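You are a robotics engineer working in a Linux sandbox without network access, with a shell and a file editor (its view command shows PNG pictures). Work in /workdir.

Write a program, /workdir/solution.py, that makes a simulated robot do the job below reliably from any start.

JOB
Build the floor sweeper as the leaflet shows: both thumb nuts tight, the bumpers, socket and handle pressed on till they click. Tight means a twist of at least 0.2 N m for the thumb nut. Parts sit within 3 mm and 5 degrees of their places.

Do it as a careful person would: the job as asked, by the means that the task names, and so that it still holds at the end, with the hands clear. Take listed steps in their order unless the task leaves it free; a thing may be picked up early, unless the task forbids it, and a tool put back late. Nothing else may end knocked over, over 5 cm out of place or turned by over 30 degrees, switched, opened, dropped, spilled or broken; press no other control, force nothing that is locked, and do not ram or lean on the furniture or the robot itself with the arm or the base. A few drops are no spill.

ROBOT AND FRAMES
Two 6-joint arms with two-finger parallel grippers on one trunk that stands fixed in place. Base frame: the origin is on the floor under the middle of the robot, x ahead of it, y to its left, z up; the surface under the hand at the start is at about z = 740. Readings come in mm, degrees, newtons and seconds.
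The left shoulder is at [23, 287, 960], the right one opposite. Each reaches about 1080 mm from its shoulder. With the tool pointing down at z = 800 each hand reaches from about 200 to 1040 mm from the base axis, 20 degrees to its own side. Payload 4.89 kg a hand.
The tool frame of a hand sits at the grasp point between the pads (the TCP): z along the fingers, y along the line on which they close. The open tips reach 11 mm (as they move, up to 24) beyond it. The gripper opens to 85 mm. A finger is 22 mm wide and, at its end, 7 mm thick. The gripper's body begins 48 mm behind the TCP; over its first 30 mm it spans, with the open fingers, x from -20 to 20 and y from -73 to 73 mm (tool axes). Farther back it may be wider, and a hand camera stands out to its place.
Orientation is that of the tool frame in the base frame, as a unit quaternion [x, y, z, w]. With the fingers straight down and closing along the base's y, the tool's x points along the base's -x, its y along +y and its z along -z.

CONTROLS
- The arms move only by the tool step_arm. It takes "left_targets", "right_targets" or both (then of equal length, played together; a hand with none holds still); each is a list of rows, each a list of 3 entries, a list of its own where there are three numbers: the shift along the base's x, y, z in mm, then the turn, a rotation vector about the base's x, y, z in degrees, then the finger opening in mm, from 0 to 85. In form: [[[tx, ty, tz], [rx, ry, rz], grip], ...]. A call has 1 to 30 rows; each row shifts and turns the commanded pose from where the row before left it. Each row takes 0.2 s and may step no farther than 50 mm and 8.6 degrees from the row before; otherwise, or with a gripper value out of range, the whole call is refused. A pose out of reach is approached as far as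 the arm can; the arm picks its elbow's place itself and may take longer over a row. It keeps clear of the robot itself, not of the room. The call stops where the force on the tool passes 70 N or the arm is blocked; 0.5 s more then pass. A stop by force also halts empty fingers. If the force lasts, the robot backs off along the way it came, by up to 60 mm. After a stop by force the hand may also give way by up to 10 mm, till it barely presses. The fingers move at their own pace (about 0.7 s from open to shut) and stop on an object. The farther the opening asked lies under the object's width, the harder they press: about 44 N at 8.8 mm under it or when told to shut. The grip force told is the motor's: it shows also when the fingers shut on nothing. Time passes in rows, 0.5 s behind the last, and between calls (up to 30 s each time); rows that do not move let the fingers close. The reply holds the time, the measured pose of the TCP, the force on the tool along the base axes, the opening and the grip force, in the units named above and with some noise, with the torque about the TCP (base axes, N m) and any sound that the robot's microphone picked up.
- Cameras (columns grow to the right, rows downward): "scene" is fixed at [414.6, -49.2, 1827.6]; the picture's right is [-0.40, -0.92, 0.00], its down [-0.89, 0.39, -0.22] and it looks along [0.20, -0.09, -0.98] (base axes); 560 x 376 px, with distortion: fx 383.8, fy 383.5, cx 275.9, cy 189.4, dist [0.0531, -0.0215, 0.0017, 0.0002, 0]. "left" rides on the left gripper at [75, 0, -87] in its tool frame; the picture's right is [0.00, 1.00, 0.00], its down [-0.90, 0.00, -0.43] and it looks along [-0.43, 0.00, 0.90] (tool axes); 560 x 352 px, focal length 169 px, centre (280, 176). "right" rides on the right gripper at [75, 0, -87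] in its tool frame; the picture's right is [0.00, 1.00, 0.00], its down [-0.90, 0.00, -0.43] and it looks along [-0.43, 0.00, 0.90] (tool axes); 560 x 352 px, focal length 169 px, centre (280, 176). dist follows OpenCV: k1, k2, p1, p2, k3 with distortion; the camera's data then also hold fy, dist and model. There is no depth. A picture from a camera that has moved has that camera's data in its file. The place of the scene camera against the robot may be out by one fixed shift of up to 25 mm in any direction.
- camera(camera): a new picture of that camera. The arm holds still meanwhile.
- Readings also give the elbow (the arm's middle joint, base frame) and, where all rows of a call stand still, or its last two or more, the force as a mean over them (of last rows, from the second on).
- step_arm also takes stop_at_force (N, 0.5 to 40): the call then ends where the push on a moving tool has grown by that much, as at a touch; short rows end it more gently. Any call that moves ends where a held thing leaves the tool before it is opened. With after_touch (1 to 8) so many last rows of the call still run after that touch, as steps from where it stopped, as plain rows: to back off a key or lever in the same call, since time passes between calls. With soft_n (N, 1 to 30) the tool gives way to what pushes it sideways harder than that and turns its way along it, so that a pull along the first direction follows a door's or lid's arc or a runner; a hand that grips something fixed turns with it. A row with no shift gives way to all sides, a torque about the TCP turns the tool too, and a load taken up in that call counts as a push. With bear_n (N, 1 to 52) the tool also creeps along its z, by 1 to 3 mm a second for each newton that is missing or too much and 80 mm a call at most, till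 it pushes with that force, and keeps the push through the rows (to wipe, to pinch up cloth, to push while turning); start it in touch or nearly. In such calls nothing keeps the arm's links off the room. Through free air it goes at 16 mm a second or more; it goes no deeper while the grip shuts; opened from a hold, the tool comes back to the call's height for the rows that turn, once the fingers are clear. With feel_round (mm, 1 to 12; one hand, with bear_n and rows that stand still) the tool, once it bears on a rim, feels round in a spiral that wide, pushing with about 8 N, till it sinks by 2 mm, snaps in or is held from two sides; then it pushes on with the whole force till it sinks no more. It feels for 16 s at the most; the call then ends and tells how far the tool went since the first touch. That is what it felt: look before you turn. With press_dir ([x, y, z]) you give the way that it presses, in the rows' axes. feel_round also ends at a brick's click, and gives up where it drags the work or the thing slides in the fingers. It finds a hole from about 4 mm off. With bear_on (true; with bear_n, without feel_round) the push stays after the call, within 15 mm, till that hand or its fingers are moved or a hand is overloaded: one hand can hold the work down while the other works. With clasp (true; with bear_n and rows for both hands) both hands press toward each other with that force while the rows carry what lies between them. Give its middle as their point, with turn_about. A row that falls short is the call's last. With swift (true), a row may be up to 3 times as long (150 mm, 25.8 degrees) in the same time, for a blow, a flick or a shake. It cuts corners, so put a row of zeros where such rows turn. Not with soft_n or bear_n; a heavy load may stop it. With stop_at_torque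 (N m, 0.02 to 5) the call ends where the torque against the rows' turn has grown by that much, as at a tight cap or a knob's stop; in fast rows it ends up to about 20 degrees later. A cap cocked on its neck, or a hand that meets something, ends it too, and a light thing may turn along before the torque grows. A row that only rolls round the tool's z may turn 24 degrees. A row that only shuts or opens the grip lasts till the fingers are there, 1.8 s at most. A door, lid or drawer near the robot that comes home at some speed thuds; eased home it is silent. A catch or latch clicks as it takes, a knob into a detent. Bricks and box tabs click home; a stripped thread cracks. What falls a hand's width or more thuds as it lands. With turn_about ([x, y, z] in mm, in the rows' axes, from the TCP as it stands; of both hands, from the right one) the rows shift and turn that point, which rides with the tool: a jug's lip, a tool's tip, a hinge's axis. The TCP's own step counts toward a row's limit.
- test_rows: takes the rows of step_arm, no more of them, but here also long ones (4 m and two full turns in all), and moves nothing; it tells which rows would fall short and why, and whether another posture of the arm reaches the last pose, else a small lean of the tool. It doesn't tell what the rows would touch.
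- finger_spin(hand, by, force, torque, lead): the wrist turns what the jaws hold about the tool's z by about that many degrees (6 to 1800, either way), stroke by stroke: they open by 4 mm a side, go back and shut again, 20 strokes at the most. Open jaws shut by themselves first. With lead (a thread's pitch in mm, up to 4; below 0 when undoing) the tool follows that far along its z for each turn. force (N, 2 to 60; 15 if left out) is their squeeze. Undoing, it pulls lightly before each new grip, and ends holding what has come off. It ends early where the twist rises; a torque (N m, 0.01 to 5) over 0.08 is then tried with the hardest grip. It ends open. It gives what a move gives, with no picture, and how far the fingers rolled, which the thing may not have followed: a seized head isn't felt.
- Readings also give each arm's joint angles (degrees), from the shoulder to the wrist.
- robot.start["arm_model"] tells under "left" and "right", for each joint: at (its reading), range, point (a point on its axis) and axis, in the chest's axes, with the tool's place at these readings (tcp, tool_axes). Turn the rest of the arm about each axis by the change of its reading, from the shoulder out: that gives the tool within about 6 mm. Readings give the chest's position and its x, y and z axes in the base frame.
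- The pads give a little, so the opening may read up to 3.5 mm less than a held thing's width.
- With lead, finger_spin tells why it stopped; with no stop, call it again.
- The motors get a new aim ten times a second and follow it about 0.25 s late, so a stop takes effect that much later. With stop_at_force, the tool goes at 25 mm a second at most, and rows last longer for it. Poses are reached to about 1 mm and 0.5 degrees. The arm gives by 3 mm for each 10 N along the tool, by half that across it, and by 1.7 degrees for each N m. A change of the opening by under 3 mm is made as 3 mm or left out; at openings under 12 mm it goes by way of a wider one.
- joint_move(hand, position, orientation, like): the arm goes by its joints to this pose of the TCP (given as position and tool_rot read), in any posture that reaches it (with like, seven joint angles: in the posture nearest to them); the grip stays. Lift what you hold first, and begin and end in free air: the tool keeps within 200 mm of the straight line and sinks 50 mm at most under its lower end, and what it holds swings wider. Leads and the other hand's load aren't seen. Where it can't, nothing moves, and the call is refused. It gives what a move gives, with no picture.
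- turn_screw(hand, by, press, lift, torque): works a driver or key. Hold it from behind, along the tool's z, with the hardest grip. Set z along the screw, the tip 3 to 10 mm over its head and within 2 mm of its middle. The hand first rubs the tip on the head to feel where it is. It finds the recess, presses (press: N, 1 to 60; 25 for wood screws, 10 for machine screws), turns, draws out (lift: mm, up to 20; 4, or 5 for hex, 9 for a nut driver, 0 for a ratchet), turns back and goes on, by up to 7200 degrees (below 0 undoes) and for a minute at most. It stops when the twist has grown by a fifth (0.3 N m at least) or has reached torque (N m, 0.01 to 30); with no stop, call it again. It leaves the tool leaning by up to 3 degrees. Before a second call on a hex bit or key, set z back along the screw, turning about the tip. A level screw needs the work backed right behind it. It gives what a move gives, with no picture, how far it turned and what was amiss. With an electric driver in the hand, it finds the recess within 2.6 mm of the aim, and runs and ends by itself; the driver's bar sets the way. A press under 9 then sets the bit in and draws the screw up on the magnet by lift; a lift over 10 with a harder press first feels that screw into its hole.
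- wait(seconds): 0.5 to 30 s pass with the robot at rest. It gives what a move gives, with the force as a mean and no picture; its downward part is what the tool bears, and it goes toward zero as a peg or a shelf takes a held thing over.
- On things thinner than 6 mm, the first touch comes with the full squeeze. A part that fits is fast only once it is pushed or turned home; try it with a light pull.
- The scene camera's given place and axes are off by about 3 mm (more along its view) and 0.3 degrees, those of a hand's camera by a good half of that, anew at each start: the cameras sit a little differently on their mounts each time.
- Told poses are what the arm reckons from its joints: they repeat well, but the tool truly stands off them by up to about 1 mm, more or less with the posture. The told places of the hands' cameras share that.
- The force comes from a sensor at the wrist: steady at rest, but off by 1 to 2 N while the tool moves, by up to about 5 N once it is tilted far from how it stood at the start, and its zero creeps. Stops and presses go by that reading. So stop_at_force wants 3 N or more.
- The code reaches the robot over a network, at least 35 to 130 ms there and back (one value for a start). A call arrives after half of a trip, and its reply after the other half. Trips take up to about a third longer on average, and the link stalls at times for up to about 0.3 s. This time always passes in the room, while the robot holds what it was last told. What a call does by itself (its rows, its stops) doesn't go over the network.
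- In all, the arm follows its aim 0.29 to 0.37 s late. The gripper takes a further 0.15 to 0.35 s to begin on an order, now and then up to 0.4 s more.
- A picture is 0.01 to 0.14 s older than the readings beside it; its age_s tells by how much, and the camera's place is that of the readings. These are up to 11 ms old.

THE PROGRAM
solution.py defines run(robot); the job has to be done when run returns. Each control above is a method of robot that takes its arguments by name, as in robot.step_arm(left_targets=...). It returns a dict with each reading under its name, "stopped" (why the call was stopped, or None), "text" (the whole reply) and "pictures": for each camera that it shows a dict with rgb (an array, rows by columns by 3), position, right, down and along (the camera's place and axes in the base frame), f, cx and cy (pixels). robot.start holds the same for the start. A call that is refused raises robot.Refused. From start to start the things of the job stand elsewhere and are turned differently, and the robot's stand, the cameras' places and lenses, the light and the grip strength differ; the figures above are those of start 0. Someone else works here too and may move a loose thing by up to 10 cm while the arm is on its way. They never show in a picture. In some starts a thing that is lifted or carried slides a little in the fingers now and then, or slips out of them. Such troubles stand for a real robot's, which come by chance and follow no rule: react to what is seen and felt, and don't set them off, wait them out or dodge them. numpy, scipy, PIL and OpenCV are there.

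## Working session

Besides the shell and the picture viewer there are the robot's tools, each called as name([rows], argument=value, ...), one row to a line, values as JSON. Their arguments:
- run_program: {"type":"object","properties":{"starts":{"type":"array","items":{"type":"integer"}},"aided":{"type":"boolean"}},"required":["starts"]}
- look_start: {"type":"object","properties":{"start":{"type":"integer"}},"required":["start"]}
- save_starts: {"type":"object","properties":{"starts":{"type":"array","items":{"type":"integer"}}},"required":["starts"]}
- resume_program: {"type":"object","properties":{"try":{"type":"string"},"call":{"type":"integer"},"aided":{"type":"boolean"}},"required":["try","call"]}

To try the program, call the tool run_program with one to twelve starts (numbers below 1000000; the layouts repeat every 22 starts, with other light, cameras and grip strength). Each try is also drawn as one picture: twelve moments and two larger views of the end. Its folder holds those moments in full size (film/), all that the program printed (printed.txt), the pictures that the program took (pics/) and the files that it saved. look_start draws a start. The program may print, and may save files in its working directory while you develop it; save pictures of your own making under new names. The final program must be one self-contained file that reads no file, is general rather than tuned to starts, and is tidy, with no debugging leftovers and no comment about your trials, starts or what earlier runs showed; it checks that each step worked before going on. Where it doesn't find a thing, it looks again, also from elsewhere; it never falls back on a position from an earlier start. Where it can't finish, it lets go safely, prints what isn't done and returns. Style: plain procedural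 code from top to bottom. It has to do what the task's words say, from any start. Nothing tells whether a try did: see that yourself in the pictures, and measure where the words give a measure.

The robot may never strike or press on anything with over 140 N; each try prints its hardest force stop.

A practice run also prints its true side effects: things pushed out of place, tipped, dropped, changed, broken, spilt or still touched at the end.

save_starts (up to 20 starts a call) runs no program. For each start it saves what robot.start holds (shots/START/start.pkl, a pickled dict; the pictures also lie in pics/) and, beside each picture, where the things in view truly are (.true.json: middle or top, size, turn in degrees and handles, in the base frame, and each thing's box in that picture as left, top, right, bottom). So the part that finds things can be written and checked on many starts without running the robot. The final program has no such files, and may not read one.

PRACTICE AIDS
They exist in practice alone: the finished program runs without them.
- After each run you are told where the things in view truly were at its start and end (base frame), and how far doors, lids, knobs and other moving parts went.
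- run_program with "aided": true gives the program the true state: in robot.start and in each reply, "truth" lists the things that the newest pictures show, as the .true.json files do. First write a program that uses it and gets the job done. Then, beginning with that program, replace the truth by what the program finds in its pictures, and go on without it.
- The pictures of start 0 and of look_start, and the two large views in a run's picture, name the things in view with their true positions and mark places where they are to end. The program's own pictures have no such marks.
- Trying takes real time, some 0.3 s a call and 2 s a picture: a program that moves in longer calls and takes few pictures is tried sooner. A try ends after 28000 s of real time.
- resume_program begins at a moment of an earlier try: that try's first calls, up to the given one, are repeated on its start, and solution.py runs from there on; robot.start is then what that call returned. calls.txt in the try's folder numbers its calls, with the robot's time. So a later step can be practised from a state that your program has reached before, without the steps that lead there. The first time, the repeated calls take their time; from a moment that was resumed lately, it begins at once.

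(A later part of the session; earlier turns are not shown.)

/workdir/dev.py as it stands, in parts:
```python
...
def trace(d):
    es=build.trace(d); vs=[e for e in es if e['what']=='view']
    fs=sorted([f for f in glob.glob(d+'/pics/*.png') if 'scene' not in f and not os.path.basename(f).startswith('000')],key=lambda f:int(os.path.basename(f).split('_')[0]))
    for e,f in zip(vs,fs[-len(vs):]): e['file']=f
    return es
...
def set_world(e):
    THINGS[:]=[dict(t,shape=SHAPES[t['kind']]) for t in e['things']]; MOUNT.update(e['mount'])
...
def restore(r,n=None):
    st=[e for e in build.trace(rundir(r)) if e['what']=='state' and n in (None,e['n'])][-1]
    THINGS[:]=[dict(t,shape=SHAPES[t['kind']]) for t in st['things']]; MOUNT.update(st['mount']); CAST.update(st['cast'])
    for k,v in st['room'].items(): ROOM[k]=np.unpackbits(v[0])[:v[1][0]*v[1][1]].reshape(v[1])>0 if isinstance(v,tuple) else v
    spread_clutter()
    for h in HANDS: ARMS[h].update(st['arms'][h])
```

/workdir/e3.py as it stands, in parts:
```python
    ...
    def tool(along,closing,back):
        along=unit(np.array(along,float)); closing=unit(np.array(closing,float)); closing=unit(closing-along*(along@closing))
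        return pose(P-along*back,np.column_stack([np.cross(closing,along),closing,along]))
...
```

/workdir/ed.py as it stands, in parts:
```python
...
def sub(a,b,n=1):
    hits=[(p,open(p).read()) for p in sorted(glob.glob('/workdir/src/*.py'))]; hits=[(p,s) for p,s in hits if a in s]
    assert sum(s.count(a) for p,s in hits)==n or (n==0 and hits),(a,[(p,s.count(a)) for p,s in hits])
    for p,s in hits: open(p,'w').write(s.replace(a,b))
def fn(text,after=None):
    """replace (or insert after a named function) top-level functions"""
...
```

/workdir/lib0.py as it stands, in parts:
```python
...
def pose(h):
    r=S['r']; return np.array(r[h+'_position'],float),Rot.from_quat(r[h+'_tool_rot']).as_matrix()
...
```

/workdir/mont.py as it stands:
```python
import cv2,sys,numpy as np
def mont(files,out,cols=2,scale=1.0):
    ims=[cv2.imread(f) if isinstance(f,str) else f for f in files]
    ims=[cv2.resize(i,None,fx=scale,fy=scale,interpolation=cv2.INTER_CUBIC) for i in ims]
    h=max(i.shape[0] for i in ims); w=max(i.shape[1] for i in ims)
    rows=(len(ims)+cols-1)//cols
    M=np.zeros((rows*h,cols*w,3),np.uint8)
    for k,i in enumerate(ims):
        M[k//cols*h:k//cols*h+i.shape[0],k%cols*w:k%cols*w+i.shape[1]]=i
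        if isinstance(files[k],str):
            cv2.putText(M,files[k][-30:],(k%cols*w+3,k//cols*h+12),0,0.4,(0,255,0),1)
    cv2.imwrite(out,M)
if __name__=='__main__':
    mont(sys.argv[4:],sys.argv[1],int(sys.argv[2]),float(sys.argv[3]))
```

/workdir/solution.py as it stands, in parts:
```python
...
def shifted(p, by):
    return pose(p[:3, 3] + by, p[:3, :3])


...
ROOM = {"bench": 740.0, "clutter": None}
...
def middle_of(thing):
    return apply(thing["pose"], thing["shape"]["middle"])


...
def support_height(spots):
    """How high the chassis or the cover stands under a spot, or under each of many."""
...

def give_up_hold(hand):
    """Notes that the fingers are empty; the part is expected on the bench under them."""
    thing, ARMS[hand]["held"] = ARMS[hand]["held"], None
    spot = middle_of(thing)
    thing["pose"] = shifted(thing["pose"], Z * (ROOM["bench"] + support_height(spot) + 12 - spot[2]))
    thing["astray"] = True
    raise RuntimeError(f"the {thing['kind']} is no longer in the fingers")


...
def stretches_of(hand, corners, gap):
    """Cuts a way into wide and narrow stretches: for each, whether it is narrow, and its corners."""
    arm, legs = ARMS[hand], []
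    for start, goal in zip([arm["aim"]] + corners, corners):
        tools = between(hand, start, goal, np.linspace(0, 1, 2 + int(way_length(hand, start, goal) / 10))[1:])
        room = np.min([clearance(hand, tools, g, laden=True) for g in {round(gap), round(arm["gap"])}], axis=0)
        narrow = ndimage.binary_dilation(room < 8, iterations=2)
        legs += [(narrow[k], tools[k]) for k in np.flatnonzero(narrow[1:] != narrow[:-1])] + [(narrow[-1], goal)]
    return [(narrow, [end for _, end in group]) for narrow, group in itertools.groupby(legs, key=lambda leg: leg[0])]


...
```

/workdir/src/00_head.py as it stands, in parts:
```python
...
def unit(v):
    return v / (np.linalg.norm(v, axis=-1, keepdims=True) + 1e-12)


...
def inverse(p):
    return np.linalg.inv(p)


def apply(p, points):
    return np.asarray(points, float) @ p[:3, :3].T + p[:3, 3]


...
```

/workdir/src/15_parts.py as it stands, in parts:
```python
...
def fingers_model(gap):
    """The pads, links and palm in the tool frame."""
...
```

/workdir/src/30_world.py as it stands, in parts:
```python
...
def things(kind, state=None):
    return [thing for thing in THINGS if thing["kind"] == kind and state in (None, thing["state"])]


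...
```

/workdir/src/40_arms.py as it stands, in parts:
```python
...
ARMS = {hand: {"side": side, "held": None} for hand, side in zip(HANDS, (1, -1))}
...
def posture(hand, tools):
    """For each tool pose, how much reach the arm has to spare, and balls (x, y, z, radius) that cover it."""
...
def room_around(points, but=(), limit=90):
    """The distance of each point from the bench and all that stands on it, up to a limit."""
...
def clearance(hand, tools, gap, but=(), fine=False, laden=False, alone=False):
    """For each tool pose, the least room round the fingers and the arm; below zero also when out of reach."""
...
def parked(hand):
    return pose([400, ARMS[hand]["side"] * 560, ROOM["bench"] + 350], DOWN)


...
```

run_program(starts=[263,285,307,266,267,268,269,270,271,272,273,274], aided=true)

```text
start 263: the program ran to its end; ended at 1861 s after 692 calls; force stops 0; side effects: none; picture: runs/028_start263/film.png
truly, at the start (base frame, mm): sweeper chassis middle [494.0, 17.0, 768.0], turned 10.0 degrees; brush roller middle [566.0, -235.0, 762.0], turned -53.0 degrees; drive wheel middle [915.0, -236.0, 754.0], turned 17.0 degrees; drive wheel middle [910.0, -276.0, 754.0], turned -170.0 degrees; drive wheel middle [758.0, -34.0, 754.0], turned 123.0 degrees; drive wheel middle [797.0, -346.0, 754.0], turned 54.0 degrees; brush comb middle [695.0, -195.0, 761.0], turned -90.0 degrees; dust pan middle [798.0, 398.0, 756.0], turned 78.0 degrees; brush comb middle [742.0, -195.0, 761.0], turned -90.0 degrees; dust pan middle [953.0, 366.0, 756.0], turned 38.0 degrees; sweeper cover middle [549.0, 313.0, 757.0], turned -5.0 degrees; thumb nut middle [664.0, 71.0, 747.0], turned 13.0 degrees; corner bumper middle [751.0,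 273.0, 747.0], turned 15.0 degrees; thumb nut middle [756.0, 200.0, 747.0], turned 40.0 degrees; corner bumper middle [697.0, 120.0, 747.0], turned -109.0 degrees; handle socket middle [866.0, 241.0, 752.0], turned 107.0 degrees
truly, at the end (base frame, mm): sweeper chassis middle [495.0, 18.0, 768.0], turned 10.0 degrees; sweeper cover middle [496.0, 18.0, 783.0], turned 10.0 degrees; thumb nut middle [579.0, 33.0, 790.0], turned 5.0 degrees; corner bumper middle [392.0, -65.0, 757.0], turned 20.0 degrees; thumb nut middle [410.0, 3.0, 790.0], turned -34.0 degrees; corner bumper middle [620.0, -25.0, 757.0], turned -89.0 degrees; handle socket middle [496.0, 18.0, 806.0], turned 58.0 degrees; telescopic handle middle [496.0, 18.0, 912.0], turned -56.0 degrees; lane divider middle [685.0, -554.0, 773.0], turned -90.0 degrees; lane divider middle [685.0, -508.0, 773.0], turned -90.0 degrees; lane divider middle [685.0, -462.0, 773.0], turned -90.0 degrees
wheel: the hand met something on its way
wheel: the wheel had to be drawn into the open first
The sweeper is built.
calls 692 clock 1861.1 real 2234 cpu 125

start 285: the program ran to its end; ended at 1873 s after 706 calls; force stops 0; side effects: none; picture: runs/028_start285/film.png
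truly, at the start (base frame, mm): sweeper chassis middle [494.0, 17.0, 768.0], turned 10.0 degrees; brush roller middle [566.0, -235.0, 762.0], turned -53.0 degrees; drive wheel middle [915.0, -236.0, 754.0], turned 17.0 degrees; drive wheel middle [910.0, -276.0, 754.0], turned -170.0 degrees; drive wheel middle [758.0, -34.0, 754.0], turned 123.0 degrees; drive wheel middle [797.0, -346.0, 754.0], turned 54.0 degrees; brush comb middle [695.0, -195.0, 761.0], turned -90.0 degrees; dust pan middle [798.0, 398.0, 756.0], turned 78.0 degrees; brush comb middle [742.0, -195.0, 761.0], turned -90.0 degrees; dust pan middle [953.0, 366.0, 756.0], turned 38.0 degrees; sweeper cover middle [549.0, 313.0, 757.0], turned -5.0 degrees; thumb nut middle [664.0, 71.0, 747.0], turned 13.0 degrees; corner bumper middle [751.0, 273.0, 747.0], turned 15.0 degrees; thumb nut middle [756.0, 200.0, 747.0], turned 40.0 degrees; corner bumper middle [697.0, 120.0, 747.0], turned -109.0 degrees; handle socket middle [866.0, 241.0, 752.0], turned 107.0 degrees
truly, at the end (base frame, mm): sweeper chassis middle [496.0, 18.0, 768.0], turned 10.0 degrees; sweeper cover middle [497.0, 18.0, 783.0], turned 10.0 degrees; thumb nut middle [580.0, 33.0, 790.0], turned -11.0 degrees; corner bumper middle [393.0, -65.0, 757.0], turned 24.0 degrees; thumb nut middle [411.0, 3.0, 790.0], turned -40.0 degrees; corner bumper middle [621.0, -25.0, 757.0], turned -85.0 degrees; handle socket middle [497.0, 18.0, 806.0], turned 61.0 degrees; telescopic handle middle [497.0, 18.0, 912.0], turned -65.0 degrees; lane divider middle [685.0, -554.0, 773.0], turned -90.0 degrees; lane divider middle [685.0, -508.0, 773.0], turned -90.0 degrees; lane divider middle [685.0, -462.0, 773.0], turned -90.0 degrees
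wheel: the hand met something on its way
wheel: the wheel had to be drawn into the open first
The sweeper is built.
calls 706 clock 1873.2 real 2273 cpu 135

start 307: the program ran to its end; ended at 1835 s after 700 calls; force stops 0; side effects: none; picture: runs/028_start307/film.png
truly, at the start (base frame, mm): sweeper chassis middle [494.0, 17.0, 768.0], turned 10.0 degrees; brush roller middle [566.0, -234.0, 762.0], turned -53.0 degrees; drive wheel middle [915.0, -235.0, 754.0], turned 17.0 degrees; drive wheel middle [910.0, -276.0, 754.0], turned -170.0 degrees; drive wheel middle [758.0, -34.0, 754.0], turned 123.0 degrees; drive wheel middle [797.0, -346.0, 754.0], turned 54.0 degrees; brush comb middle [695.0, -195.0, 761.0], turned -90.0 degrees; dust pan middle [798.0, 399.0, 756.0], turned 78.0 degrees; brush comb middle [742.0, -195.0, 761.0], turned -90.0 degrees; dust pan middle [953.0, 366.0, 756.0], turned 38.0 degrees; sweeper cover middle [549.0, 313.0, 757.0], turned -5.0 degrees; thumb nut middle [664.0, 71.0, 747.0], turned 13.0 degrees; corner bumper middle [751.0, 274.0, 747.0], turned 15.0 degrees; thumb nut middle [756.0, 200.0, 747.0], turned 40.0 degrees; corner bumper middle [697.0, 120.0, 747.0], turned -109.0 degrees; handle socket middle [866.0, 241.0, 752.0], turned 107.0 degrees
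truly, at the end (base frame, mm): sweeper chassis middle [496.0, 17.0, 768.0], turned 9.0 degrees; sweeper cover middle [497.0, 17.0, 783.0], turned 9.0 degrees; thumb nut middle [580.0, 31.0, 790.0], turned 2.0 degrees; corner bumper middle [392.0, -65.0, 757.0], turned 21.0 degrees; thumb nut middle [411.0, 3.0, 790.0], turned -37.0 degrees; corner bumper middle [621.0, -27.0, 757.0], turned -92.0 degrees; handle socket middle [497.0, 17.0, 806.0], turned 43.0 degrees; telescopic handle middle [497.0, 17.0, 912.0], turned -60.0 degrees; lane divider middle [685.0, -554.0, 773.0], turned -90.0 degrees; lane divider middle [685.0, -508.0, 773.0], turned -90.0 degrees; lane divider middle [685.0, -462.0, 773.0], turned -90.0 degrees
wheel: the hand met something on its way
wheel: the wheel had to be drawn into the open first
The sweeper is built.
calls 700 clock 1835.2 real 2217 cpu 122

start 266: the program ran to its end; ended at 1657 s after 658 calls; force stops 0; side effects: none; picture: runs/028_start266/film.png
truly, at the start (base frame, mm): sweeper chassis middle [645.0, -90.0, 768.0], turned -90.0 degrees; brush roller middle [512.0, -186.0, 758.0], turned -104.0 degrees; drive wheel middle [587.0, -293.0, 766.0], turned 128.0 degrees; drive wheel middle [767.0, -406.0, 766.0], turned 105.0 degrees; drive wheel middle [856.0, -389.0, 754.0], turned -148.0 degrees; drive wheel middle [673.0, -453.0, 754.0], turned -99.0 degrees; brush comb middle [645.0, -345.0, 761.0], turned -90.0 degrees; dust pan middle [747.0, 217.0, 756.0], turned -89.0 degrees; brush comb middle [692.0, -345.0, 761.0], turned -90.0 degrees; dust pan middle [820.0, 214.0, 756.0], turned -94.0 degrees; sweeper cover middle [559.0, 242.0, 757.0], turned 79.0 degrees; thumb nut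 middle [680.0, 87.0, 747.0], turned -133.0 degrees; corner bumper middle [834.0, -137.0, 747.0], turned 101.0 degrees; thumb nut middle [750.0, 93.0, 747.0], turned 74.0 degrees; corner bumper middle [767.0, -225.0, 751.0], turned -160.0 degrees; handle socket middle [913.0, 186.0, 752.0], turned -168.0 degrees
truly, at the end (base frame, mm): sweeper chassis middle [647.0, -92.0, 768.0], turned -90.0 degrees; sweeper cover middle [649.0, -91.0, 783.0], turned 90.0 degrees; thumb nut middle [648.0, -6.0, 790.0], turned -165.0 degrees; corner bumper middle [584.0, 25.0, 757.0], turned -169.0 degrees; thumb nut middle [647.0, -177.0, 790.0], turned -8.0 degrees; corner bumper middle [583.0, -207.0, 757.0], turned 44.0 degrees; handle socket middle [649.0, -91.0, 806.0], turned 50.0 degrees; telescopic handle middle [649.0, -91.0, 912.0], turned -71.0 degrees; lane divider middle [635.0, -566.0, 773.0], turned -90.0 degrees; lane divider middle [635.0, -612.0, 773.0], turned -90.0 degrees; lane divider middle [635.0, -658.0, 773.0], turned -90.0 degrees; dishcloth middle [644.0, 611.0, 759.0], its own corners [[601.0, 643.0, 741.0], [592.0, 545.0, 741.0], [737.0, 529.0, 741.0], [729.0, 727.0, 743.0]], 29% lying open; lane divider middle [635.0, -704.0, 773.0], turned -90.0 degrees
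roller: the roller is no longer in the fingers
The sweeper is built.
calls 658 clock 1657.4 real 2086 cpu 96

start 267: the program ran to its end; ended at 1629 s after 653 calls; force stops 0; side effects: none; picture: runs/028_start267/film.png
truly, at the start (base frame, mm): sweeper chassis middle [646.0, 53.0, 768.0], turned -92.0 degrees; brush roller middle [606.0, -219.0, 766.0], turned 97.0 degrees; drive wheel middle [708.0, -325.0, 754.0], turned -94.0 degrees; drive wheel middle [746.0, -249.0, 766.0], turned 3.0 degrees; drive wheel middle [485.0, -276.0, 754.0], turned -4.0 degrees; drive wheel middle [886.0, -288.0, 754.0], turned 69.0 degrees; brush comb middle [645.0, -195.0, 761.0], turned -90.0 degrees; dust pan middle [754.0, 342.0, 756.0], turned -91.0 degrees; brush comb middle [692.0, -195.0, 761.0], turned -90.0 degrees; dust pan middle [841.0, 309.0, 756.0], turned -92.0 degrees; sweeper cover middle [596.0, 316.0, 757.0], turned 174.0 degrees; thumb nut middle [521.0, -112.0, 747.0], turned 56.0 degrees; corner bumper middle [764.0, 215.0, 747.0], turned 85.0 degrees; thumb nut middle [846.0, 136.0, 747.0], turned -10.0 degrees; corner bumper middle [677.0, -315.0, 747.0], turned 65.0 degrees; handle socket middle [507.0, 37.0, 752.0], turned 137.0 degrees
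truly, at the end (base frame, mm): sweeper chassis middle [643.0, 49.0, 768.0], turned -92.0 degrees; sweeper cover middle [644.0, 49.0, 783.0], turned 88.0 degrees; thumb nut middle [640.0, -36.0, 790.0], turned 57.0 degrees; corner bumper middle [583.0, 168.0, 757.0], turned 16.0 degrees; thumb nut middle [646.0, 135.0, 790.0], turned -81.0 degrees; corner bumper middle [575.0, -64.0, 757.0], turned 101.0 degrees; handle socket middle [644.0, 49.0, 806.0], turned 60.0 degrees; telescopic handle middle [644.0, 49.0, 912.0], turned -74.0 degrees; lane divider middle [635.0, -554.0, 773.0], turned -90.0 degrees; lane divider middle [635.0, -508.0, 773.0], turned -90.0 degrees; lane divider middle [635.0, -462.0, 773.0], turned -90.0 degrees; lane divider middle [635.0, -416.0, 773.0], turned -90.0 degrees
The sweeper is built.
calls 653 clock 1629.1 real 2078 cpu 93

start 268: the program ran to its end; ended at 1926 s after 816 calls; force stops 1, the hardest at 76 N; side effects: none; picture: runs/028_start268/film.png
truly, at the start (base frame, mm): sweeper chassis middle [572.0, 118.0, 768.0], turned 14.0 degrees; brush roller middle [635.0, -145.0, 769.0], turned -90.0 degrees; drive wheel middle [843.0, -40.0, 759.0], turned -173.0 degrees; drive wheel middle [540.0, -123.0, 754.0], turned 61.0 degrees; drive wheel middle [914.0, -115.0, 754.0], turned -108.0 degrees; drive wheel middle [850.0, -261.0, 754.0], turned -161.0 degrees; brush comb middle [695.0, -145.0, 761.0], turned -90.0 degrees; dust pan middle [759.0, 411.0, 756.0], turned 148.0 degrees; brush comb middle [742.0, -145.0, 761.0], turned -90.0 degrees; dust pan middle [920.0, 415.0, 756.0], turned -100.0 degrees; sweeper cover middle [577.0, 357.0, 757.0], turned 107.0 degrees; thumb nut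 middle [840.0, 162.0, 755.0], turned -90.0 degrees; corner bumper middle [747.0, 212.0, 747.0], turned -93.0 degrees; thumb nut middle [762.0, 307.0, 747.0], turned 128.0 degrees; corner bumper middle [763.0, -283.0, 747.0], turned 158.0 degrees; handle socket middle [891.0, 68.0, 752.0], turned -76.0 degrees
truly, at the end (base frame, mm): sweeper chassis middle [547.0, 102.0, 768.0], turned 17.0 degrees; sweeper cover middle [549.0, 102.0, 783.0], turned 17.0 degrees; thumb nut middle [465.0, 77.0, 790.0], turned 170.0 degrees; corner bumper middle [677.0, 75.0, 757.0], turned -73.0 degrees; thumb nut middle [629.0, 127.0, 790.0], turned 92.0 degrees; corner bumper middle [455.0, 7.0, 757.0], turned 175.0 degrees; handle socket middle [549.0, 102.0, 806.0], turned 14.0 degrees; telescopic handle middle [549.0, 102.0, 912.0], turned -118.0 degrees; lane divider middle [685.0, -504.0, 773.0], turned -90.0 degrees; lane divider middle [685.0, -458.0, 773.0], turned -90.0 degrees
roller: the roller is no longer in the fingers
roller: the roller does not go into its seat
roller: the roller does not go into its seat
roller: the roller has to be taken anew
handle: the handle is no longer in the fingers
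handle: a move was stopped: stopped in row 9 (right hand): the force on the tool passed its limit at 76 N (the readings are from after the stop); the commanded pose is now the measured one
The sweeper is built.
calls 816 clock 1925.7 real 2304 cpu 113

start 269: the program ran to its end; ended at 1650 s after 658 calls; force stops 0; side effects: none; picture: runs/028_start269/film.png
truly, at the start (base frame, mm): sweeper chassis middle [581.0, 89.0, 768.0], turned -97.0 degrees; brush roller middle [439.0, -179.0, 758.0], turned 25.0 degrees; drive wheel middle [733.0, -210.0, 766.0], turned 155.0 degrees; drive wheel middle [843.0, -268.0, 754.0], turned 65.0 degrees; drive wheel middle [551.0, -215.0, 766.0], turned 104.0 degrees; drive wheel middle [610.0, -305.0, 754.0], turned 53.0 degrees; brush comb middle [595.0, -195.0, 761.0], turned -90.0 degrees; dust pan middle [642.0, 392.0, 756.0], turned 114.0 degrees; brush comb middle [642.0, -195.0, 761.0], turned -90.0 degrees; dust pan middle [855.0, 366.0, 756.0], turned -179.0 degrees; sweeper cover middle [460.0, 405.0, 757.0], turned -88.0 degrees; thumb nut middle [704.0, 244.0, 747.0], turned -16.0 degrees; corner bumper middle [414.0, 141.0, 747.0], turned -105.0 degrees; thumb nut middle [715.0, -74.0, 747.0], turned 81.0 degrees; corner bumper middle [776.0, 65.0, 747.0], turned 34.0 degrees; handle socket middle [725.0, 67.0, 771.0], turned -95.0 degrees
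truly, at the end (base frame, mm): sweeper chassis middle [582.0, 93.0, 768.0], turned -96.0 degrees; sweeper cover middle [583.0, 93.0, 783.0], turned -96.0 degrees; thumb nut middle [590.0, 178.0, 790.0], turned -37.0 degrees; corner bumper middle [530.0, 214.0, 757.0], turned 180.0 degrees; thumb nut middle [574.0, 7.0, 790.0], turned -24.0 degrees; corner bumper middle [507.0, -17.0, 757.0], turned -50.0 degrees; handle socket middle [583.0, 93.0, 806.0], turned -91.0 degrees; telescopic handle middle [583.0, 93.0, 912.0], turned -63.0 degrees; lane divider middle [585.0, -554.0, 773.0], turned -90.0 degrees; lane divider middle [585.0, -508.0, 773.0], turned -90.0 degrees; lane divider middle [585.0, -462.0, 773.0], turned -90.0 degrees; lane divider middle [585.0, -416.0, 773.0], turned -90.0 degrees; divider holder middle [635.0, -485.0, 752.0], turned -90.0 degrees; dishcloth middle [594.0, 761.0, 759.0], its own corners [[551.0, 793.0, 741.0], [542.0, 695.0, 741.0], [687.0, 679.0, 741.0], [680.0, 877.0, 743.0]], 29% lying open; display base middle [605.0, -740.0, 753.0], turned -90.0 degrees; display header middle [740.0, -485.0, 810.0], turned -90.0 degrees
roller: the roller is no longer in the fingers
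cover: the cover is no longer in the fingers
The sweeper is built.
calls 658 clock 1650.0 real 2148 cpu 94

start 270: the program ran to its end; ended at 1845 s after 686 calls; force stops 0; side effects: none; picture: runs/028_start270/film.png
truly, at the start (base frame, mm): sweeper chassis middle [667.0, -77.0, 768.0], turned -92.0 degrees; brush roller middle [507.0, -259.0, 763.0], turned -7.0 degrees; drive wheel middle [617.0, -459.0, 754.0], turned -36.0 degrees; drive wheel middle [858.0, -341.0, 754.0], turned 177.0 degrees; drive wheel middle [805.0, -471.0, 754.0], turned 165.0 degrees; drive wheel middle [766.0, -512.0, 754.0], turned 96.0 degrees; brush comb middle [645.0, -345.0, 761.0], turned -90.0 degrees; dust pan middle [743.0, 171.0, 756.0], turned -94.0 degrees; brush comb middle [692.0, -345.0, 761.0], turned -90.0 degrees; dust pan middle [862.0, 239.0, 756.0], turned 25.0 degrees; sweeper cover middle [568.0, 231.0, 757.0], turned 35.0 degrees; thumb nut middle [549.0, -136.0, 747.0], turned -90.0 degrees; corner bumper middle [818.0, 128.0, 747.0], turned 54.0 degrees; thumb nut middle [462.0, -122.0, 747.0], turned 160.0 degrees; corner bumper middle [970.0, -324.0, 747.0], turned -21.0 degrees; handle socket middle [416.0, -46.0, 752.0], turned -147.0 degrees
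truly, at the end (base frame, mm): sweeper chassis middle [668.0, -77.0, 768.0], turned -92.0 degrees; sweeper cover middle [669.0, -77.0, 783.0], turned 88.0 degrees; thumb nut middle [672.0, 8.0, 790.0], turned -147.0 degrees; corner bumper middle [609.0, 41.0, 757.0], turned -28.0 degrees; thumb nut middle [664.0, -163.0, 790.0], turned 113.0 degrees; corner bumper middle [599.0, -191.0, 757.0], turned -16.0 degrees; handle socket middle [669.0, -77.0, 806.0], turned -72.0 degrees; telescopic handle middle [669.0, -77.0, 912.0], turned -67.0 degrees; lane divider middle [635.0, -566.0, 773.0], turned -90.0 degrees; lane divider middle [635.0, -612.0, 773.0], turned -90.0 degrees; lane divider middle [635.0, -658.0, 773.0], turned -90.0 degrees; dishcloth middle [644.0, 611.0, 759.0], its own corners [[601.0, 643.0, 741.0], [592.0, 545.0, 741.0], [737.0, 529.0, 741.0], [729.0, 727.0, 743.0]], 29% lying open; lane divider middle [635.0, -704.0, 773.0], turned -90.0 degrees
wheel: the fingers met something on the way to the wheel
wheel: the fingers met something on the way to the wheel
wheel: the fingers met something on the way to the wheel
The sweeper is built.
calls 686 clock 1845.3 real 2277 cpu 113

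start 271: the program ran to its end; ended at 1776 s after 676 calls; force stops 0; side effects: none; picture: runs/028_start271/film.png
truly, at the start (base frame, mm): sweeper chassis middle [587.0, -76.0, 768.0], turned -90.0 degrees; brush roller middle [444.0, -247.0, 758.0], turned -67.0 degrees; drive wheel middle [426.0, -65.0, 754.0], turned 19.0 degrees; drive wheel middle [814.0, -359.0, 754.0], turned -180.0 degrees; drive wheel middle [649.0, -456.0, 754.0], turned 2.0 degrees; drive wheel middle [486.0, -366.0, 754.0], turned -116.0 degrees; brush comb middle [595.0, -345.0, 761.0], turned -90.0 degrees; dust pan middle [695.0, 131.0, 756.0], turned 87.0 degrees; brush comb middle [642.0, -345.0, 761.0], turned -90.0 degrees; dust pan middle [702.0, 256.0, 756.0], turned -14.0 degrees; sweeper cover middle [482.0, 195.0, 757.0], turned 87.0 degrees; thumb nut middle [772.0, 89.0, 747.0], turned 28.0 degrees; corner bumper middle [725.0, -137.0, 755.0], turned 11.0 degrees; thumb nut middle [758.0, -30.0, 755.0], turned 3.0 degrees; corner bumper middle [770.0, -474.0, 747.0], turned -112.0 degrees; handle socket middle [791.0, 17.0, 752.0], turned 86.0 degrees
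truly, at the end (base frame, mm): sweeper chassis middle [589.0, -78.0, 768.0], turned -91.0 degrees; sweeper cover middle [590.0, -78.0, 783.0], turned 89.0 degrees; thumb nut middle [587.0, -163.0, 790.0], turned -4.0 degrees; corner bumper middle [523.0, -193.0, 757.0], turned 88.0 degrees; thumb nut middle [590.0, 8.0, 790.0], turned -16.0 degrees; corner bumper middle [526.0, 39.0, 757.0], turned 97.0 degrees; handle socket middle [590.0, -78.0, 806.0], turned 73.0 degrees; telescopic handle middle [590.0, -78.0, 912.0], turned -61.0 degrees; lane divider middle [585.0, -566.0, 773.0], turned -90.0 degrees; lane divider middle [585.0, -612.0, 773.0], turned -90.0 degrees; lane divider middle [585.0, -658.0, 773.0], turned -90.0 degrees; dishcloth middle [594.0, 611.0, 759.0], its own corners [[551.0, 643.0, 741.0], [542.0, 545.0, 741.0], [687.0, 529.0, 741.0], [680.0, 727.0, 743.0]], 29% lying open; lane divider middle [585.0, -704.0, 773.0], turned -90.0 degrees; divider holder middle [635.0, -635.0, 752.0], turned -90.0 degrees; display header middle [740.0, -635.0, 810.0], turned -90.0 degrees
socket: the socket has to be taken anew
The sweeper is built.
calls 676 clock 1776.4 real 2336 cpu 96

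start 272: the program ran to its end; ended at 1758 s after 660 calls; force stops 0; side effects: none; picture: runs/028_start272/film.png
truly, at the start (base frame, mm): sweeper chassis middle [606.0, -20.0, 768.0], turned 179.0 degrees; brush roller middle [642.0, -184.0, 758.0], turned -154.0 degrees; drive wheel middle [736.0, -200.0, 769.0], turned -66.0 degrees; drive wheel middle [543.0, -279.0, 757.0], turned 21.0 degrees; drive wheel middle [1011.0, -239.0, 755.0], turned -71.0 degrees; drive wheel middle [959.0, -325.0, 754.0], turned -86.0 degrees; brush comb middle [661.0, -294.0, 761.0], turned -66.0 degrees; dust pan middle [825.0, 233.0, 756.0], turned -79.0 degrees; brush comb middle [704.0, -275.0, 761.0], turned -66.0 degrees; dust pan middle [951.0, 362.0, 756.0], turned 140.0 degrees; sweeper cover middle [618.0, 229.0, 757.0], turned 43.0 degrees; thumb nut middle [908.0, 150.0, 752.0], turned 61.0 degrees; corner bumper middle [948.0, 257.0, 747.0], turned -14.0 degrees; thumb nut middle [782.0, 129.0, 747.0], turned 175.0 degrees; corner bumper middle [816.0, -44.0, 747.0], turned -36.0 degrees; handle socket middle [809.0, 55.0, 752.0], turned -155.0 degrees
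truly, at the end (base frame, mm): sweeper chassis middle [590.0, -14.0, 768.0], turned 177.0 degrees; sweeper cover middle [591.0, -15.0, 783.0], turned -3.0 degrees; thumb nut middle [504.0, -10.0, 790.0], turned -109.0 degrees; corner bumper middle [477.0, 56.0, 757.0], turned -26.0 degrees; thumb nut middle [675.0, -19.0, 790.0], turned 154.0 degrees; corner bumper middle [709.0, 44.0, 757.0], turned -59.0 degrees; handle socket middle [591.0, -15.0, 806.0], turned 134.0 degrees; telescopic handle middle [591.0, -15.0, 912.0], turned -39.0 degrees
bumper: the bumper had to be drawn into the open first
The sweeper is built.
calls 660 clock 1758.4 real 2211 cpu 101

start 273: the program ran to its end; ended at 1692 s after 661 calls; force stops 0; side effects: none; picture: runs/028_start273/film.png
truly, at the start (base frame, mm): sweeper chassis middle [643.0, -86.0, 768.0], turned -88.0 degrees; brush roller middle [506.0, -134.0, 758.0], turned -79.0 degrees; drive wheel middle [496.0, -396.0, 754.0], turned 21.0 degrees; drive wheel middle [746.0, -470.0, 754.0], turned -101.0 degrees; drive wheel middle [852.0, -355.0, 755.0], turned -140.0 degrees; drive wheel middle [822.0, -168.0, 759.0], turned -176.0 degrees; brush comb middle [645.0, -345.0, 761.0], turned -90.0 degrees; dust pan middle [642.0, 186.0, 756.0], turned 97.0 degrees; brush comb middle [692.0, -345.0, 761.0], turned -90.0 degrees; dust pan middle [757.0, 208.0, 756.0], turned -109.0 degrees; sweeper cover middle [452.0, 171.0, 757.0], turned 86.0 degrees; thumb nut middle [776.0, -27.0, 755.0], turned -92.0 degrees; corner bumper middle [810.0, -81.0, 751.0], turned -53.0 degrees; thumb nut middle [980.0, -358.0, 747.0], turned 128.0 degrees; corner bumper middle [806.0, -140.0, 752.0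], turned -21.0 degrees; handle socket middle [886.0, 210.0, 752.0], turned 14.0 degrees
truly, at the end (base frame, mm): sweeper chassis middle [646.0, -88.0, 768.0], turned -88.0 degrees; drive wheel middle [603.0, -5.0, 759.0], turned 91.0 degrees; sweeper cover middle [647.0, -89.0, 783.0], turned 92.0 degrees; thumb nut middle [643.0, -3.0, 790.0], turned -94.0 degrees; corner bumper middle [578.0, 26.0, 757.0], turned -173.0 degrees; thumb nut middle [648.0, -174.0, 790.0], turned 89.0 degrees; corner bumper middle [585.0, -206.0, 757.0], turned 100.0 degrees; handle socket middle [647.0, -89.0, 806.0], turned 29.0 degrees; telescopic handle middle [647.0, -89.0, 912.0], turned -62.0 degrees; lane divider middle [635.0, -566.0, 773.0], turned -90.0 degrees; lane divider middle [635.0, -612.0, 773.0], turned -90.0 degrees; lane divider middle [635.0, -658.0, 773.0], turned -90.0 degrees; dishcloth middle [644.0, 611.0, 759.0], its own corners [[601.0, 643.0, 741.0], [592.0, 545.0, 741.0], [737.0, 529.0, 741.0], [729.0, 727.0, 743.0]], 29% lying open; lane divider middle [635.0, -704.0, 773.0], turned -90.0 degrees
nut: the nut is not where it was
The sweeper is built.
calls 661 clock 1692.3 real 2058 cpu 97

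start 274: the program ran to its end; ended at 1597 s after 634 calls; force stops 0; side effects: none; picture: runs/028_start274/film.png
truly, at the start (base frame, mm): sweeper chassis middle [552.0, 87.0, 768.0], turned -122.0 degrees; brush roller middle [561.0, -144.0, 766.0], turned -51.0 degrees; drive wheel middle [749.0, -76.0, 754.0], turned 119.0 degrees; drive wheel middle [929.0, -216.0, 754.0], turned 159.0 degrees; drive wheel middle [787.0, -183.0, 766.0], turned -121.0 degrees; drive wheel middle [769.0, -317.0, 754.0], turned -125.0 degrees; brush comb middle [643.0, -188.0, 761.0], turned -89.0 degrees; dust pan middle [744.0, 342.0, 756.0], turned -98.0 degrees; brush comb middle [690.0, -187.0, 761.0], turned -89.0 degrees; dust pan middle [836.0, 296.0, 756.0], turned 93.0 degrees; sweeper cover middle [555.0, 408.0, 757.0], turned -144.0 degrees; thumb nut middle [933.0, 318.0, 747.0], turned 16.0 degrees; corner bumper middle [797.0, 136.0, 755.0], turned 11.0 degrees; thumb nut middle [717.0, 43.0, 747.0], turned -136.0 degrees; corner bumper middle [726.0, 95.0, 747.0], turned 161.0 degrees; handle socket middle [838.0, -53.0, 754.0], turned 42.0 degrees
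truly, at the end (base frame, mm): sweeper chassis middle [552.0, 87.0, 768.0], turned -123.0 degrees; drive wheel middle [541.0, -5.0, 759.0], turned -123.0 degrees; sweeper cover middle [554.0, 87.0, 783.0], turned -123.0 degrees; thumb nut middle [506.0, 15.0, 790.0], turned 24.0 degrees; corner bumper middle [436.0, 24.0, 757.0], turned 131.0 degrees; thumb nut middle [598.0, 159.0, 790.0], turned -150.0 degrees; corner bumper middle [561.0, 219.0, 757.0], turned -131.0 degrees; handle socket middle [554.0, 87.0, 806.0], turned -15.0 degrees; telescopic handle middle [554.0, 87.0, 912.0], turned -52.0 degrees; lane divider middle [635.0, -508.0, 773.0], turned -90.0 degrees; lane divider middle [635.0, -462.0, 773.0], turned -90.0 degrees; lane divider middle [635.0, -416.0, 773.0], turned -90.0 degrees
The sweeper is built.
calls 634 clock 1597.2 real 2006 cpu 91
```

```bash
cd /workdir && for r in 263 285 307; do grep -v ' cand ' runs/028_start$r/log.txt | grep -B5 "met something on its way" | tr -s ' ' | cut -c1-170; echo; done; grep -v ' cand \| route ' runs/028_start268/log.txt | sed -n '/handle is no longer/,/a move was stopped/p' | tail -22 | tr -s ' ' | cut -c1-170;  W=140 ./lg 028_start268 50 200 | grep -v "follow\|narrow" | head -42
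```

```text
[180 461s] . step right 15 0.00 {'stop_at_force': 5} p (820.10 -315.30 958.70) F (-0.10 -0.40 0.20) T (0.06 -0.02 0.02) gap 0.00 34.50 
[181 467s] . step right 27 0.00 p (940.80 -270.60 816.90) F (0.30 0.00 -0.20) T (0.03 0.05 0.00) gap 0.00 34.80 
[181 467s] narrow right 2 (45.40 4.32)
[182 469s] . step right 9 0.00 {'stop_at_force': 5} p (899.60 -254.00 827.20) F (0.00 -0.40 0.30) T (0.06 0.01 0.02) gap 0.00 34.80 
[183 471s] . step right 4 0.00 {'stop_at_force': 5} p (897.20 -255.00 818.60) F (-0.50 0.10 0.20) T (0.00 -0.07 0.03) gap 0.00 35.10 stopped in row 4 (right hand): TOUCH 
[183 471s] TROUBLE wheel the hand met something on its way

[181 441s] route right 224 7 5
[182 458s] . step right 30 0.00 p (845.60 -180.00 997.20) F (-0.90 -0.70 -1.80) T (0.04 -0.09 0.02) gap 0.00 32.10 
[183 462s] . step right 19 0.00 p (902.70 -236.20 895.40) F (-0.50 -0.10 -0.80) T (0.03 -0.05 0.01) gap 0.00 31.90 
[183 462s] narrow right 1 (67.08 5.39)
[184 464s] . step right 14 0.00 {'stop_at_force': 5} p (912.30 -244.00 871.50) F (-0.50 -0.50 -1.40) T (0.05 -0.08 0.00) gap 0.00 32.90 stopped in row 8 (right hand): TOU
[184 464s] TROUBLE wheel the hand met something on its way

[184 438s] . step right 3 0.00 p (897.90 -298.00 866.20) F (-0.30 0.60 -0.90) T (-0.06 -0.03 -0.01) gap 0.00 36.90 
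[184 438s] narrow right 2 (57.05 30.65)
[185 445s] . step right 30 0.00 {'stop_at_force': 5} p (888.10 -286.40 833.50) F (-0.80 0.40 0.00) T (-0.05 -0.12 -0.05) gap 0.00 37.50 
[186 447s] . step right 6 0.00 {'stop_at_force': 5} p (886.80 -284.00 827.30) F (-1.90 0.10 0.60) T (-0.03 -0.24 -0.08) gap 0.00 36.40 
[187 448s] . step right 7 0.00 {'stop_at_force': 5} p (887.70 -279.80 824.50) F (-1.70 -0.30 -0.50) T (0.02 -0.22 -0.06) gap 0.00 37.00 stopped in row 5 (right hand): TOU
[187 448s] TROUBLE wheel the hand met something on its way

[775 1843s] TROUBLE handle the handle is no longer in the fingers
[776 1846s] . step right 9 85.00 p (885.60 -244.00 935.30) F (-4.50 2.30 9.90) T (0.09 -0.11 0.05) gap 74.40 0.00 stops so far: 1, the hardest at 76 N | stopped in row 9 
[776 1846s] TROUBLE handle a move was stopped: stopped in row 9 (right hand): the force on the tool passed its limit at 76 N (the readings are from after the stop); the c
[52 152s] mounts ([-1.64 0.94 2.11 -0.05 0.12 0.04] [ 0.08 0.14 3.33 -0.08 -0.16 0.01]) [571.54 118.5 740. ]
[52 152s] STATE stock
[56 162s] refind roller [ 635.11 -144.23 769.15] [-0. 1. 0.] (0.65 0.66) moved 1.18
[58 169s] take roller [-0.25 0. -0.08 -0.28 -0.04 -0.14] 0.78
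[66 180s] hold roller [ 0.8 -0.02 -0.31 -0. 0.24 0.26] 0.55 0.78 0 True
[66 180s] placing right 1.12 3.00
[67 183s] TROUBLE roller the roller is no longer in the fingers
[73 199s] refind roller [617.75 134.83 781.78] [ 0.42 0.88 -0.23] (0.07 0.08) moved 37.51
[77 209s] refind roller [676.56 13.33 773.16] [ 0.16 -0.96 -0.24] (0.51 0.56) moved 18.65
[79 218s] take roller [ 0.15 0.55 -0.05 0.06 -0.03 -0.02] 0.85
[87 228s] hold roller [ 0.43 0.04 -0.14 0. -0.26 -0.01] 0.73 0.79 0 True
[87 228s] placing left 1.36 5.00
[89 232s] hold roller [-0. -0.16 0.19 -0. 0.15 0.23] 0.54 0.57 0 False
[92 239s] hold roller [-0.13 0.48 -0.78 -0. 1.19 0.85] 0.53 0.69 0 True
[96 244s] lowered roller [0. 0.] [-0.23 0.47 13.23 0.16 0.29 -0.12] 5 [-1.5 0.1 1.3]
[98 246s] hold roller [ 0.71 0.31 -0.52 -0.01 2.08 1.59] 0.28 0.56 0 True
[102 251s] lowered roller [-0.66 0.61] [-0.69 0.52 13.61 0.42 -0.19 0.17] 5 [-0.2 3.5 0.4]
[104 252s] hold roller [ 0.77 0.02 -0.11 0.02 -0.26 0.23] 0.48 0.54 0 False
[108 257s] lowered roller [ 0.09 -1.27] [-0.27 -1.06 13.81 0.06 -0.16 -0.31] 5 [-0.9 0.2 1.6]
[110 258s] hold roller [ 1.01 0.16 -0.28 0.03 -0.46 0.25] 0.51 0.68 0 True
[114 264s] lowered roller [1.94 0.47] [ 2.39 -0.49 12.25 -0.13 0.09 -0.24] 5 [-0.3 0.1 0.6]
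[116 265s] hold roller [-0.04 0.32 -0.62 -0.01 0.43 0.12] 0.48 0.62 0 False
[120 270s] lowered roller [-1.94 -0.47] [-2.44 -0.11 12.16 0.21 0.16 0.04] 5 [0.6 0.5 0.8]
[122 271s] hold roller [ 0.03 0. -0.07 -0.01 0.06 -0.16] 0.45 0.49 0 False
[126 277s] lowered roller [3.4 0.83] [ 3.82 0.01 12.35 0.07 -0.05 -0.03] 5 [-1. -0.2 1. ]
[128 278s] hold roller [-0.18 0.03 -0.1 -0.04 0.36 -0.6 ] 0.40 0.53 0 False
[132 283s] lowered roller [-3.4 -0.83] [-4.31 0.19 11.85 -0.03 0.08 0.09] 5 [-0.9 0.5 1.1]
[134 284s] hold roller [ 0.03 0.02 -0.03 0.01 -0.21 0.01] 0.39 0.49 0 False
[138 290s] lowered roller [4.86 1.18] [ 4.63 -0.38 12.14 0.38 -0.43 -0.37] 5 [-0.2 -0.2 0. ]
[140 291s] hold roller [-0.88 0.01 -0.15 -0.1 1.49 -0.78] 0.43 0.58 0 False
[144 296s] lowered roller [-4.86 -1.18] [-5.26 -0.09 11.75 -0.04 -0.04 -0.12] 5 [0.7 0.2 1.1]
[145 297s] TROUBLE roller the roller does not go into its seat
[149 307s] hold roller [ 0.21 -0.73 4.02 0.11 -5.55 -3.39] 0.16 0.30 5 True
[149 307s] placing left 1.00 3.00
[151 312s] hold roller [ 0.1 0.1 -0.98 -0.06 -2.77 0.43] 0.41 0.50 0 True
[154 319s] hold roller [-0.11 0.38 -0.61 -0.11 3.82 1.28] 0.37 0.55 0 True
[158 324s] lowered roller [0. 0.] [ 0.27 -0.17 9.07 -0.39 -0.09 -0.03] 5 [-0.5 0.1 0.9]
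[160 326s] hold roller [-0.01 -0.14 -0.02 0.02 0.59 -0.75] 0.33 0.26 0 False
[164 331s] lowered roller [-0.66 0.61] [-0.28 0.73 11.09 0.01 0.32 -0.16] 5 [-0.4 -0.8 -0.8]
[166 332s] hold roller [-0.01 -0.04 -0.02 -0. 0.58 -0.26] 0.34 0.39 0 False
[170 338s] lowered roller [ 0.09 -1.27] [-0.18 -1.33 9.28 0.1 0.08 0.14] 5 [-0.5 0.9 1.4]
[172 339s] hold roller [ 0.05 -0.12 0.14 0.07 -1.1 -1.48] 0.25 0.33 0 False
```

```bash
cd /workdir && W=160 ./lg 028_start268 772 790 all | cut -c1-160; for r in 263 285 307; do grep "] drag [rl]" runs/028_start$r/log.txt | head -1;  grep "found handle" runs/028_start$r/log.txt | head -1; done; grep -v ' cand \|pick opt' runs/028_start270/log.txt | grep -B1 "met something" | grep step | tr -s ' ' | cut -c1-170; grep "refind wheel\|TROUBLE" runs/028_start270/log.txt | tr -s ' ' | cut -c1-120;  grep "pick opt" runs/028_start270/log.txt | awk '{k=$1; a[k]=$0; if(!(k in s)){s[k]=1; o[++n]=k}} END{for(i=2;i<=8;i++) print a[o[i]]}' | tr -s ' '
```

```text
[772 1839s] . step right 3 0.00 p (862.10 -211.20 947.90) F (-0.50 0.90 0.40) T (-0.17 -0.04 0.02) gap 22.80 45.30 
[773 1840s] . step right 3 0.00 p (862.10 -211.00 980.90) F (-0.30 -0.40 9.40) T (0.04 0.03 0.02) gap 14.40 19.40 
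[774 1840s] . view right
[774 1840s] hold handle [ 0.07 0.07 33.02 -0.01 -0. 0. ] 0.28 0.46 20 True
[774 1840s] placing right 0.04 0.00
[774 1840s] narrow right 1 (31.46 9.15)
[775 1843s] . step right 11 0.00 {'stop_at_force': 5} p (865.30 -218.70 982.20) F (0.20 0.30 1.40) T (-0.06 0.08 0.00) gap 0.00 36.30 stopped in row 4 (right ha
[775 1843s] TROUBLE handle the handle is no longer in the fingers
[776 1846s] . step right 9 85.00 p (885.60 -244.00 935.30) F (-4.50 2.30 9.90) T (0.09 -0.11 0.05) gap 74.40 0.00 stops so far: 1, the hardest at 76 N | stopped
[776 1846s] TROUBLE handle a move was stopped: stopped in row 9 (right hand): the force on the tool passed its limit at 76 N (the readings are from after the st
[777 1849s] . step right 6 85.00 p (920.50 -200.70 886.10) F (0.50 0.30 0.20) T (-0.06 0.11 0.01) gap 84.90 0.00 stops so far: 1, the hardest at 76 N
[778 1850s] . step right 2 85.00 p (921.20 -199.70 888.20) F (0.20 0.30 0.10) T (-0.06 0.04 0.01) gap 84.90 0.00 stops so far: 1, the hardest at 76 N
[779 1850s] . view right
[780 1854s] . step right 15 85.00 p (908.20 -255.40 874.40) F (-0.30 0.50 0.40) T (-0.12 0.00 0.04) gap 84.90 0.10 stops so far: 1, the hardest at 76 N
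[781 1854s] . view right
[781 1854s] refind handle [ 861.78 -212.61 748.84] [-0.05 0.04 1. ] (0.69 0.69) moved 102.88
[781 1854s] narrow right 1 (28.28 3.61)
[782 1856s] . step right 6 85.00 {'stop_at_force': 5} p (894.20 -279.60 869.40) F (0.30 0.40 0.40) T (-0.07 0.07 0.04) gap 84.90 0.00 stops so far: 1, the harde
[783 1861s] . step right 18 85.00 p (854.00 -198.40 989.20) F (-0.60 -0.40 0.40) T (0.03 -0.07 0.03) gap 84.90 0.10 stops so far: 1, the hardest at 76 N
[784 1861s] . view right
[785 1866s] . step right 21 85.00 p (850.00 -188.00 973.90) F (-0.80 0.10 0.10) T (-0.05 -0.08 0.03) gap 84.90 0.00 stops so far: 1, the hardest at 76 N
[786 1866s] . view right
[786 1866s] refind handle [ 861.06 -211.37 747.8 ] [-0.05 0.03 1. ] (0.78 0.78) moved 1.78
[786 1866s] narrow right 1 (6.78 29.56)
[787 1873s] . step right 30 85.00 {'stop_at_force': 5} p (849.90 -190.50 976.90) F (-0.60 -0.10 0.50) T (-0.01 -0.08 0.02) gap 84.90 0.10 stops so far: 1, the h
[788 1875s] . step right 6 85.00 {'stop_at_force': 5} p (849.70 -191.30 977.80) F (0.20 0.10 0.20) T (-0.04 0.06 -0.01) gap 84.90 0.20 stops so far: 1, the hard
[789 1880s] . step right 19 36.40 p (848.80 -202.80 991.00) F (-0.70 0.20 0.40) T (-0.07 -0.08 0.02) gap 36.90 0.10 stops so far: 1, the hardest at 76 N
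[790 1881s] . step right 2 36.40 p (848.70 -203.00 992.70) F (-0.40 0.50 0.20) T (-0.11 -0.04 0.02) gap 36.90 0.10 stops so far: 1, the hardest at 76 N
[177 432s] drag right 5 [ 22.5  -26.81   0.  ] [-0.04 -0.34 -0.94] [ 0.81  0.53 -0.23]
[28 64s] found handle [ 861.1  -261.37  747.76] 0.71
[181 441s] drag right 1 [ 30.   -51.96   0.  ] [-0.08 -0.4  -0.91] [ 0.79  0.53 -0.3 ]
[28 63s] found handle [ 862.25 -260.68  747.71] 0.79
[183 428s] drag right 4 [ 17.32 -10.     0.  ] [ 0.11  0.43 -0.9 ] [ 0.54 -0.79 -0.31]
[28 62s] found handle [ 862.4  -260.99  747.71] 0.74
[135 340s] . step right 7 52.00 {'stop_at_force': 6} p (757.50 -508.20 773.90) F (-1.10 0.40 0.90) T (-0.06 -0.22 0.02) gap 52.10 0.00 stopped in row 7 (right hand): TOUC
[227 558s] . step right 7 52.00 {'stop_at_force': 6} p (758.90 -509.20 773.40) F (-0.10 1.10 1.30) T (-0.08 -0.14 0.02) gap 52.10 0.20 stopped in row 7 (right hand): TOUC
[239 600s] . step right 7 52.00 {'stop_at_force': 6} p (759.40 -510.00 774.30) F (-1.10 0.80 1.10) T (-0.09 -0.16 0.01) gap 52.10 0.10 stopped in row 7 (right hand): TOUC
[84 224s] refind wheel [ 616.24 -458.83 753.54] [-0.43 0.31 0.85] (0.89 0.89) moved 2.21
[130 324s] refind wheel [ 765.89 -511.71 754.56] [ 0.07 -0.49 0.87] (0.86 0.86) moved 2.86
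[135 340s] TROUBLE wheel the fingers met something on the way to the wheel
[143 371s] refind wheel [ 804.99 -470.56 754.11] [ 0.52 -0.14 0.84] (0.85 0.86) moved 3.37
[177 439s] refind wheel [ 857.9 -340.84 753.98] [ 0.53 -0.03 0.85] (0.85 0.85) moved 2.64
[222 539s] refind wheel [ 766.79 -511.68 753.5 ] [ 0.07 -0.49 0.87] (0.84 0.84) moved 1.39
[227 558s] TROUBLE wheel the fingers met something on the way to the wheel
[233 577s] refind wheel [ 766.33 -511.85 753.96] [ 0.07 -0.5 0.87] (0.85 0.85) moved 0.67
[239 600s] TROUBLE wheel the fingers met something on the way to the wheel
[246 626s] refind wheel [ 765.93 -511.71 753.99] [ 0.06 -0.49 0.87] (0.83 0.83) moved 0.43
[84 224s] pick option right 3.40 4.32 0 0 38 14 1.29 [ 0.11 0.06 -0.99]
[130 324s] pick option right 4.64 5.68 0 0 38 14 1.11 [ 0.37 -0.13 -0.92]
[143 371s] pick option right 2.27 3.24 0 0 12.60 7 3.03 [ 0.84 -0.1 -0.54]
[177 439s] pick option right 3.45 3.97 0 0 38 14 2.26 [-0.06 -0.15 -0.99]
[222 539s] pick option right 5.10 5.51 1.50 0 38 14 2.80 [ 0.25 -0.01 -0.97]
[233 577s] pick option right 6.51 7.09 2 0 38 14 2.07 [ 0.3 -0.02 -0.95]
[246 626s] pick option right 4.91 6.44 0 0 38 14 0.66 [ 0.34 -0.16 -0.93]
```

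```bash
cd /workdir && cat > /tmp/a.py <<'EOF'
import sys; sys.path.insert(0,'/workdir')
from dev import *
for r,n,p,z,x in (('263',177,(897.2,-255,818.6),(-0.04,-0.34,-0.94),(0.81,0.53,-0.23)),('285',181,(912.3,-244,871.5),(-0.08,-0.4,-0.91),(0.79,0.53,-0.3)),('307',183,(887.7,-279.8,824.5),(0.11,0.43,-0.9),(0.54,-0.79,-0.31))):
    es=trace('runs/028_start'+r)
    restore('028_start'+r,[e['n'] for e in es if e['what']=='state' and e['n']<n][-1])
    set_world([e for e in es if e['what']=='view' and e['n']==n][0]); ARMS['left']['tool']=parked('left')
    z=unit(np.array(z)); x=np.array(x); x=unit(x-z*(x@z)); tool=pose(p,np.column_stack([x,np.cross(z,x),z]))
    h=things('handle')[0]
    print(r,clearance('right',tool[None],0,fine=True),room_around(apply(tool,fingers_model(0)['hull'])).min())
    print(apply(inverse(tool)@h['pose'],[[0,0,k] for k in (100,130,160,190,210)]).round().tolist())
    b=posture('right',tool[None])[1][0][:-6]; print((room_around(b[:,:3])-b[:,3]).round())
    print([ (e['n'],np.round(t['centre']).tolist()) for e in es if e['what']=='view' and e.get('truth') and n<e['n']<n+40 for t in e['truth'] if t['name'] in('brush comb',)][:2])
EOF
python3 /tmp/a.py; ls runs/028_start263/film
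```

```text
263 [3.88] 3.7281389236450195
[[-39.0, -8.0, -24.0], [-46.0, -0.0, -52.0], [-53.0, 7.0, -80.0], [-59.0, 15.0, -109.0], [-64.0, 20.0, -127.0]]
[ 4. 37.  6. 15. 40. 40. 42. 42. 42. 42. 42. 42. 42. 42. 35. 35. 35. 35. 35. 35. 35.]
[(188, [695.0, -195.0, 761.0]), (188, [742.0, -195.0, 761.0])]
285 [-113.23] 24.989303588867188
[[-41.0, -23.0, 32.0], [-51.0, -15.0, 5.0], [-60.0, -7.0, -22.0], [-69.0, 1.0, -50.0], [-75.0, 6.0, -68.0]]
[-4. 40. 31. 47. 45. 40. 42. 42. 42. 42. 42. 42. 42. 42. 35. 35. 35. 35. 35. 35. 35.]
[(187, [695.0, -195.0, 761.0]), (187, [742.0, -195.0, 761.0])]
307 [7.53] 7.530927658081055
[[-37.0, 5.0, -15.0], [-46.0, -5.0, -42.0], [-55.0, -14.0, -69.0], [-64.0, -24.0, -96.0], [-70.0, -30.0, -114.0]]
[35. 38. 14. 27. 37. 13. 18. 11. 24. 42. 42. 28. 28. 42. 35. 35. 35. 35. 35. 35. 35.]
[(191, [695.0, -195.0, 761.0]), (191, [742.0, -195.0, 761.0])]
00_0s.png
01_45s.png
02_119s.png
03_181s.png
04_257s.png
05_372s.png
06_611s.png
07_852s.png
08_1112s.png
09_1345s.png
10_1604s.png
11_1861s.png
```

```bash
cd /workdir && cat > /tmp/p.py <<'EOF'
import sys; sys.path.insert(0,'/workdir')
from ed import *
fn('''def give_up_hold(hand):
    """Notes that the fingers are empty; the part is expected on the bench under them."""
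    thing, ARMS[hand]["held"] = ARMS[hand]["held"], None
    fall = apply(thing["pose"], thing["shape"]["corners"])[:, 2].min() - ROOM["bench"]
    thing.update(pose=shifted(thing["pose"], Z * (support_height(middle_of(thing)) - fall)), astray=True)
    raise RuntimeError(f"the {thing['kind']} is no longer in the fingers")
''')
sub('ndimage.binary_dilation(room < 8, iterations=2)','ndimage.binary_dilation(room < 12, iterations=2)')
EOF
python3 /tmp/p.py; python3 build.py final; python3 lint.py | head -2; cp solution.py final_029.py; grep -n "log(\|mark(\|_state(\|open(" solution.py | head
```

```text
2216 lines
unused set()
blank runs []
864:    light = np.log(mosaic(views, [i.sum(axis=2) for i in images], 14) + 0.1)
```

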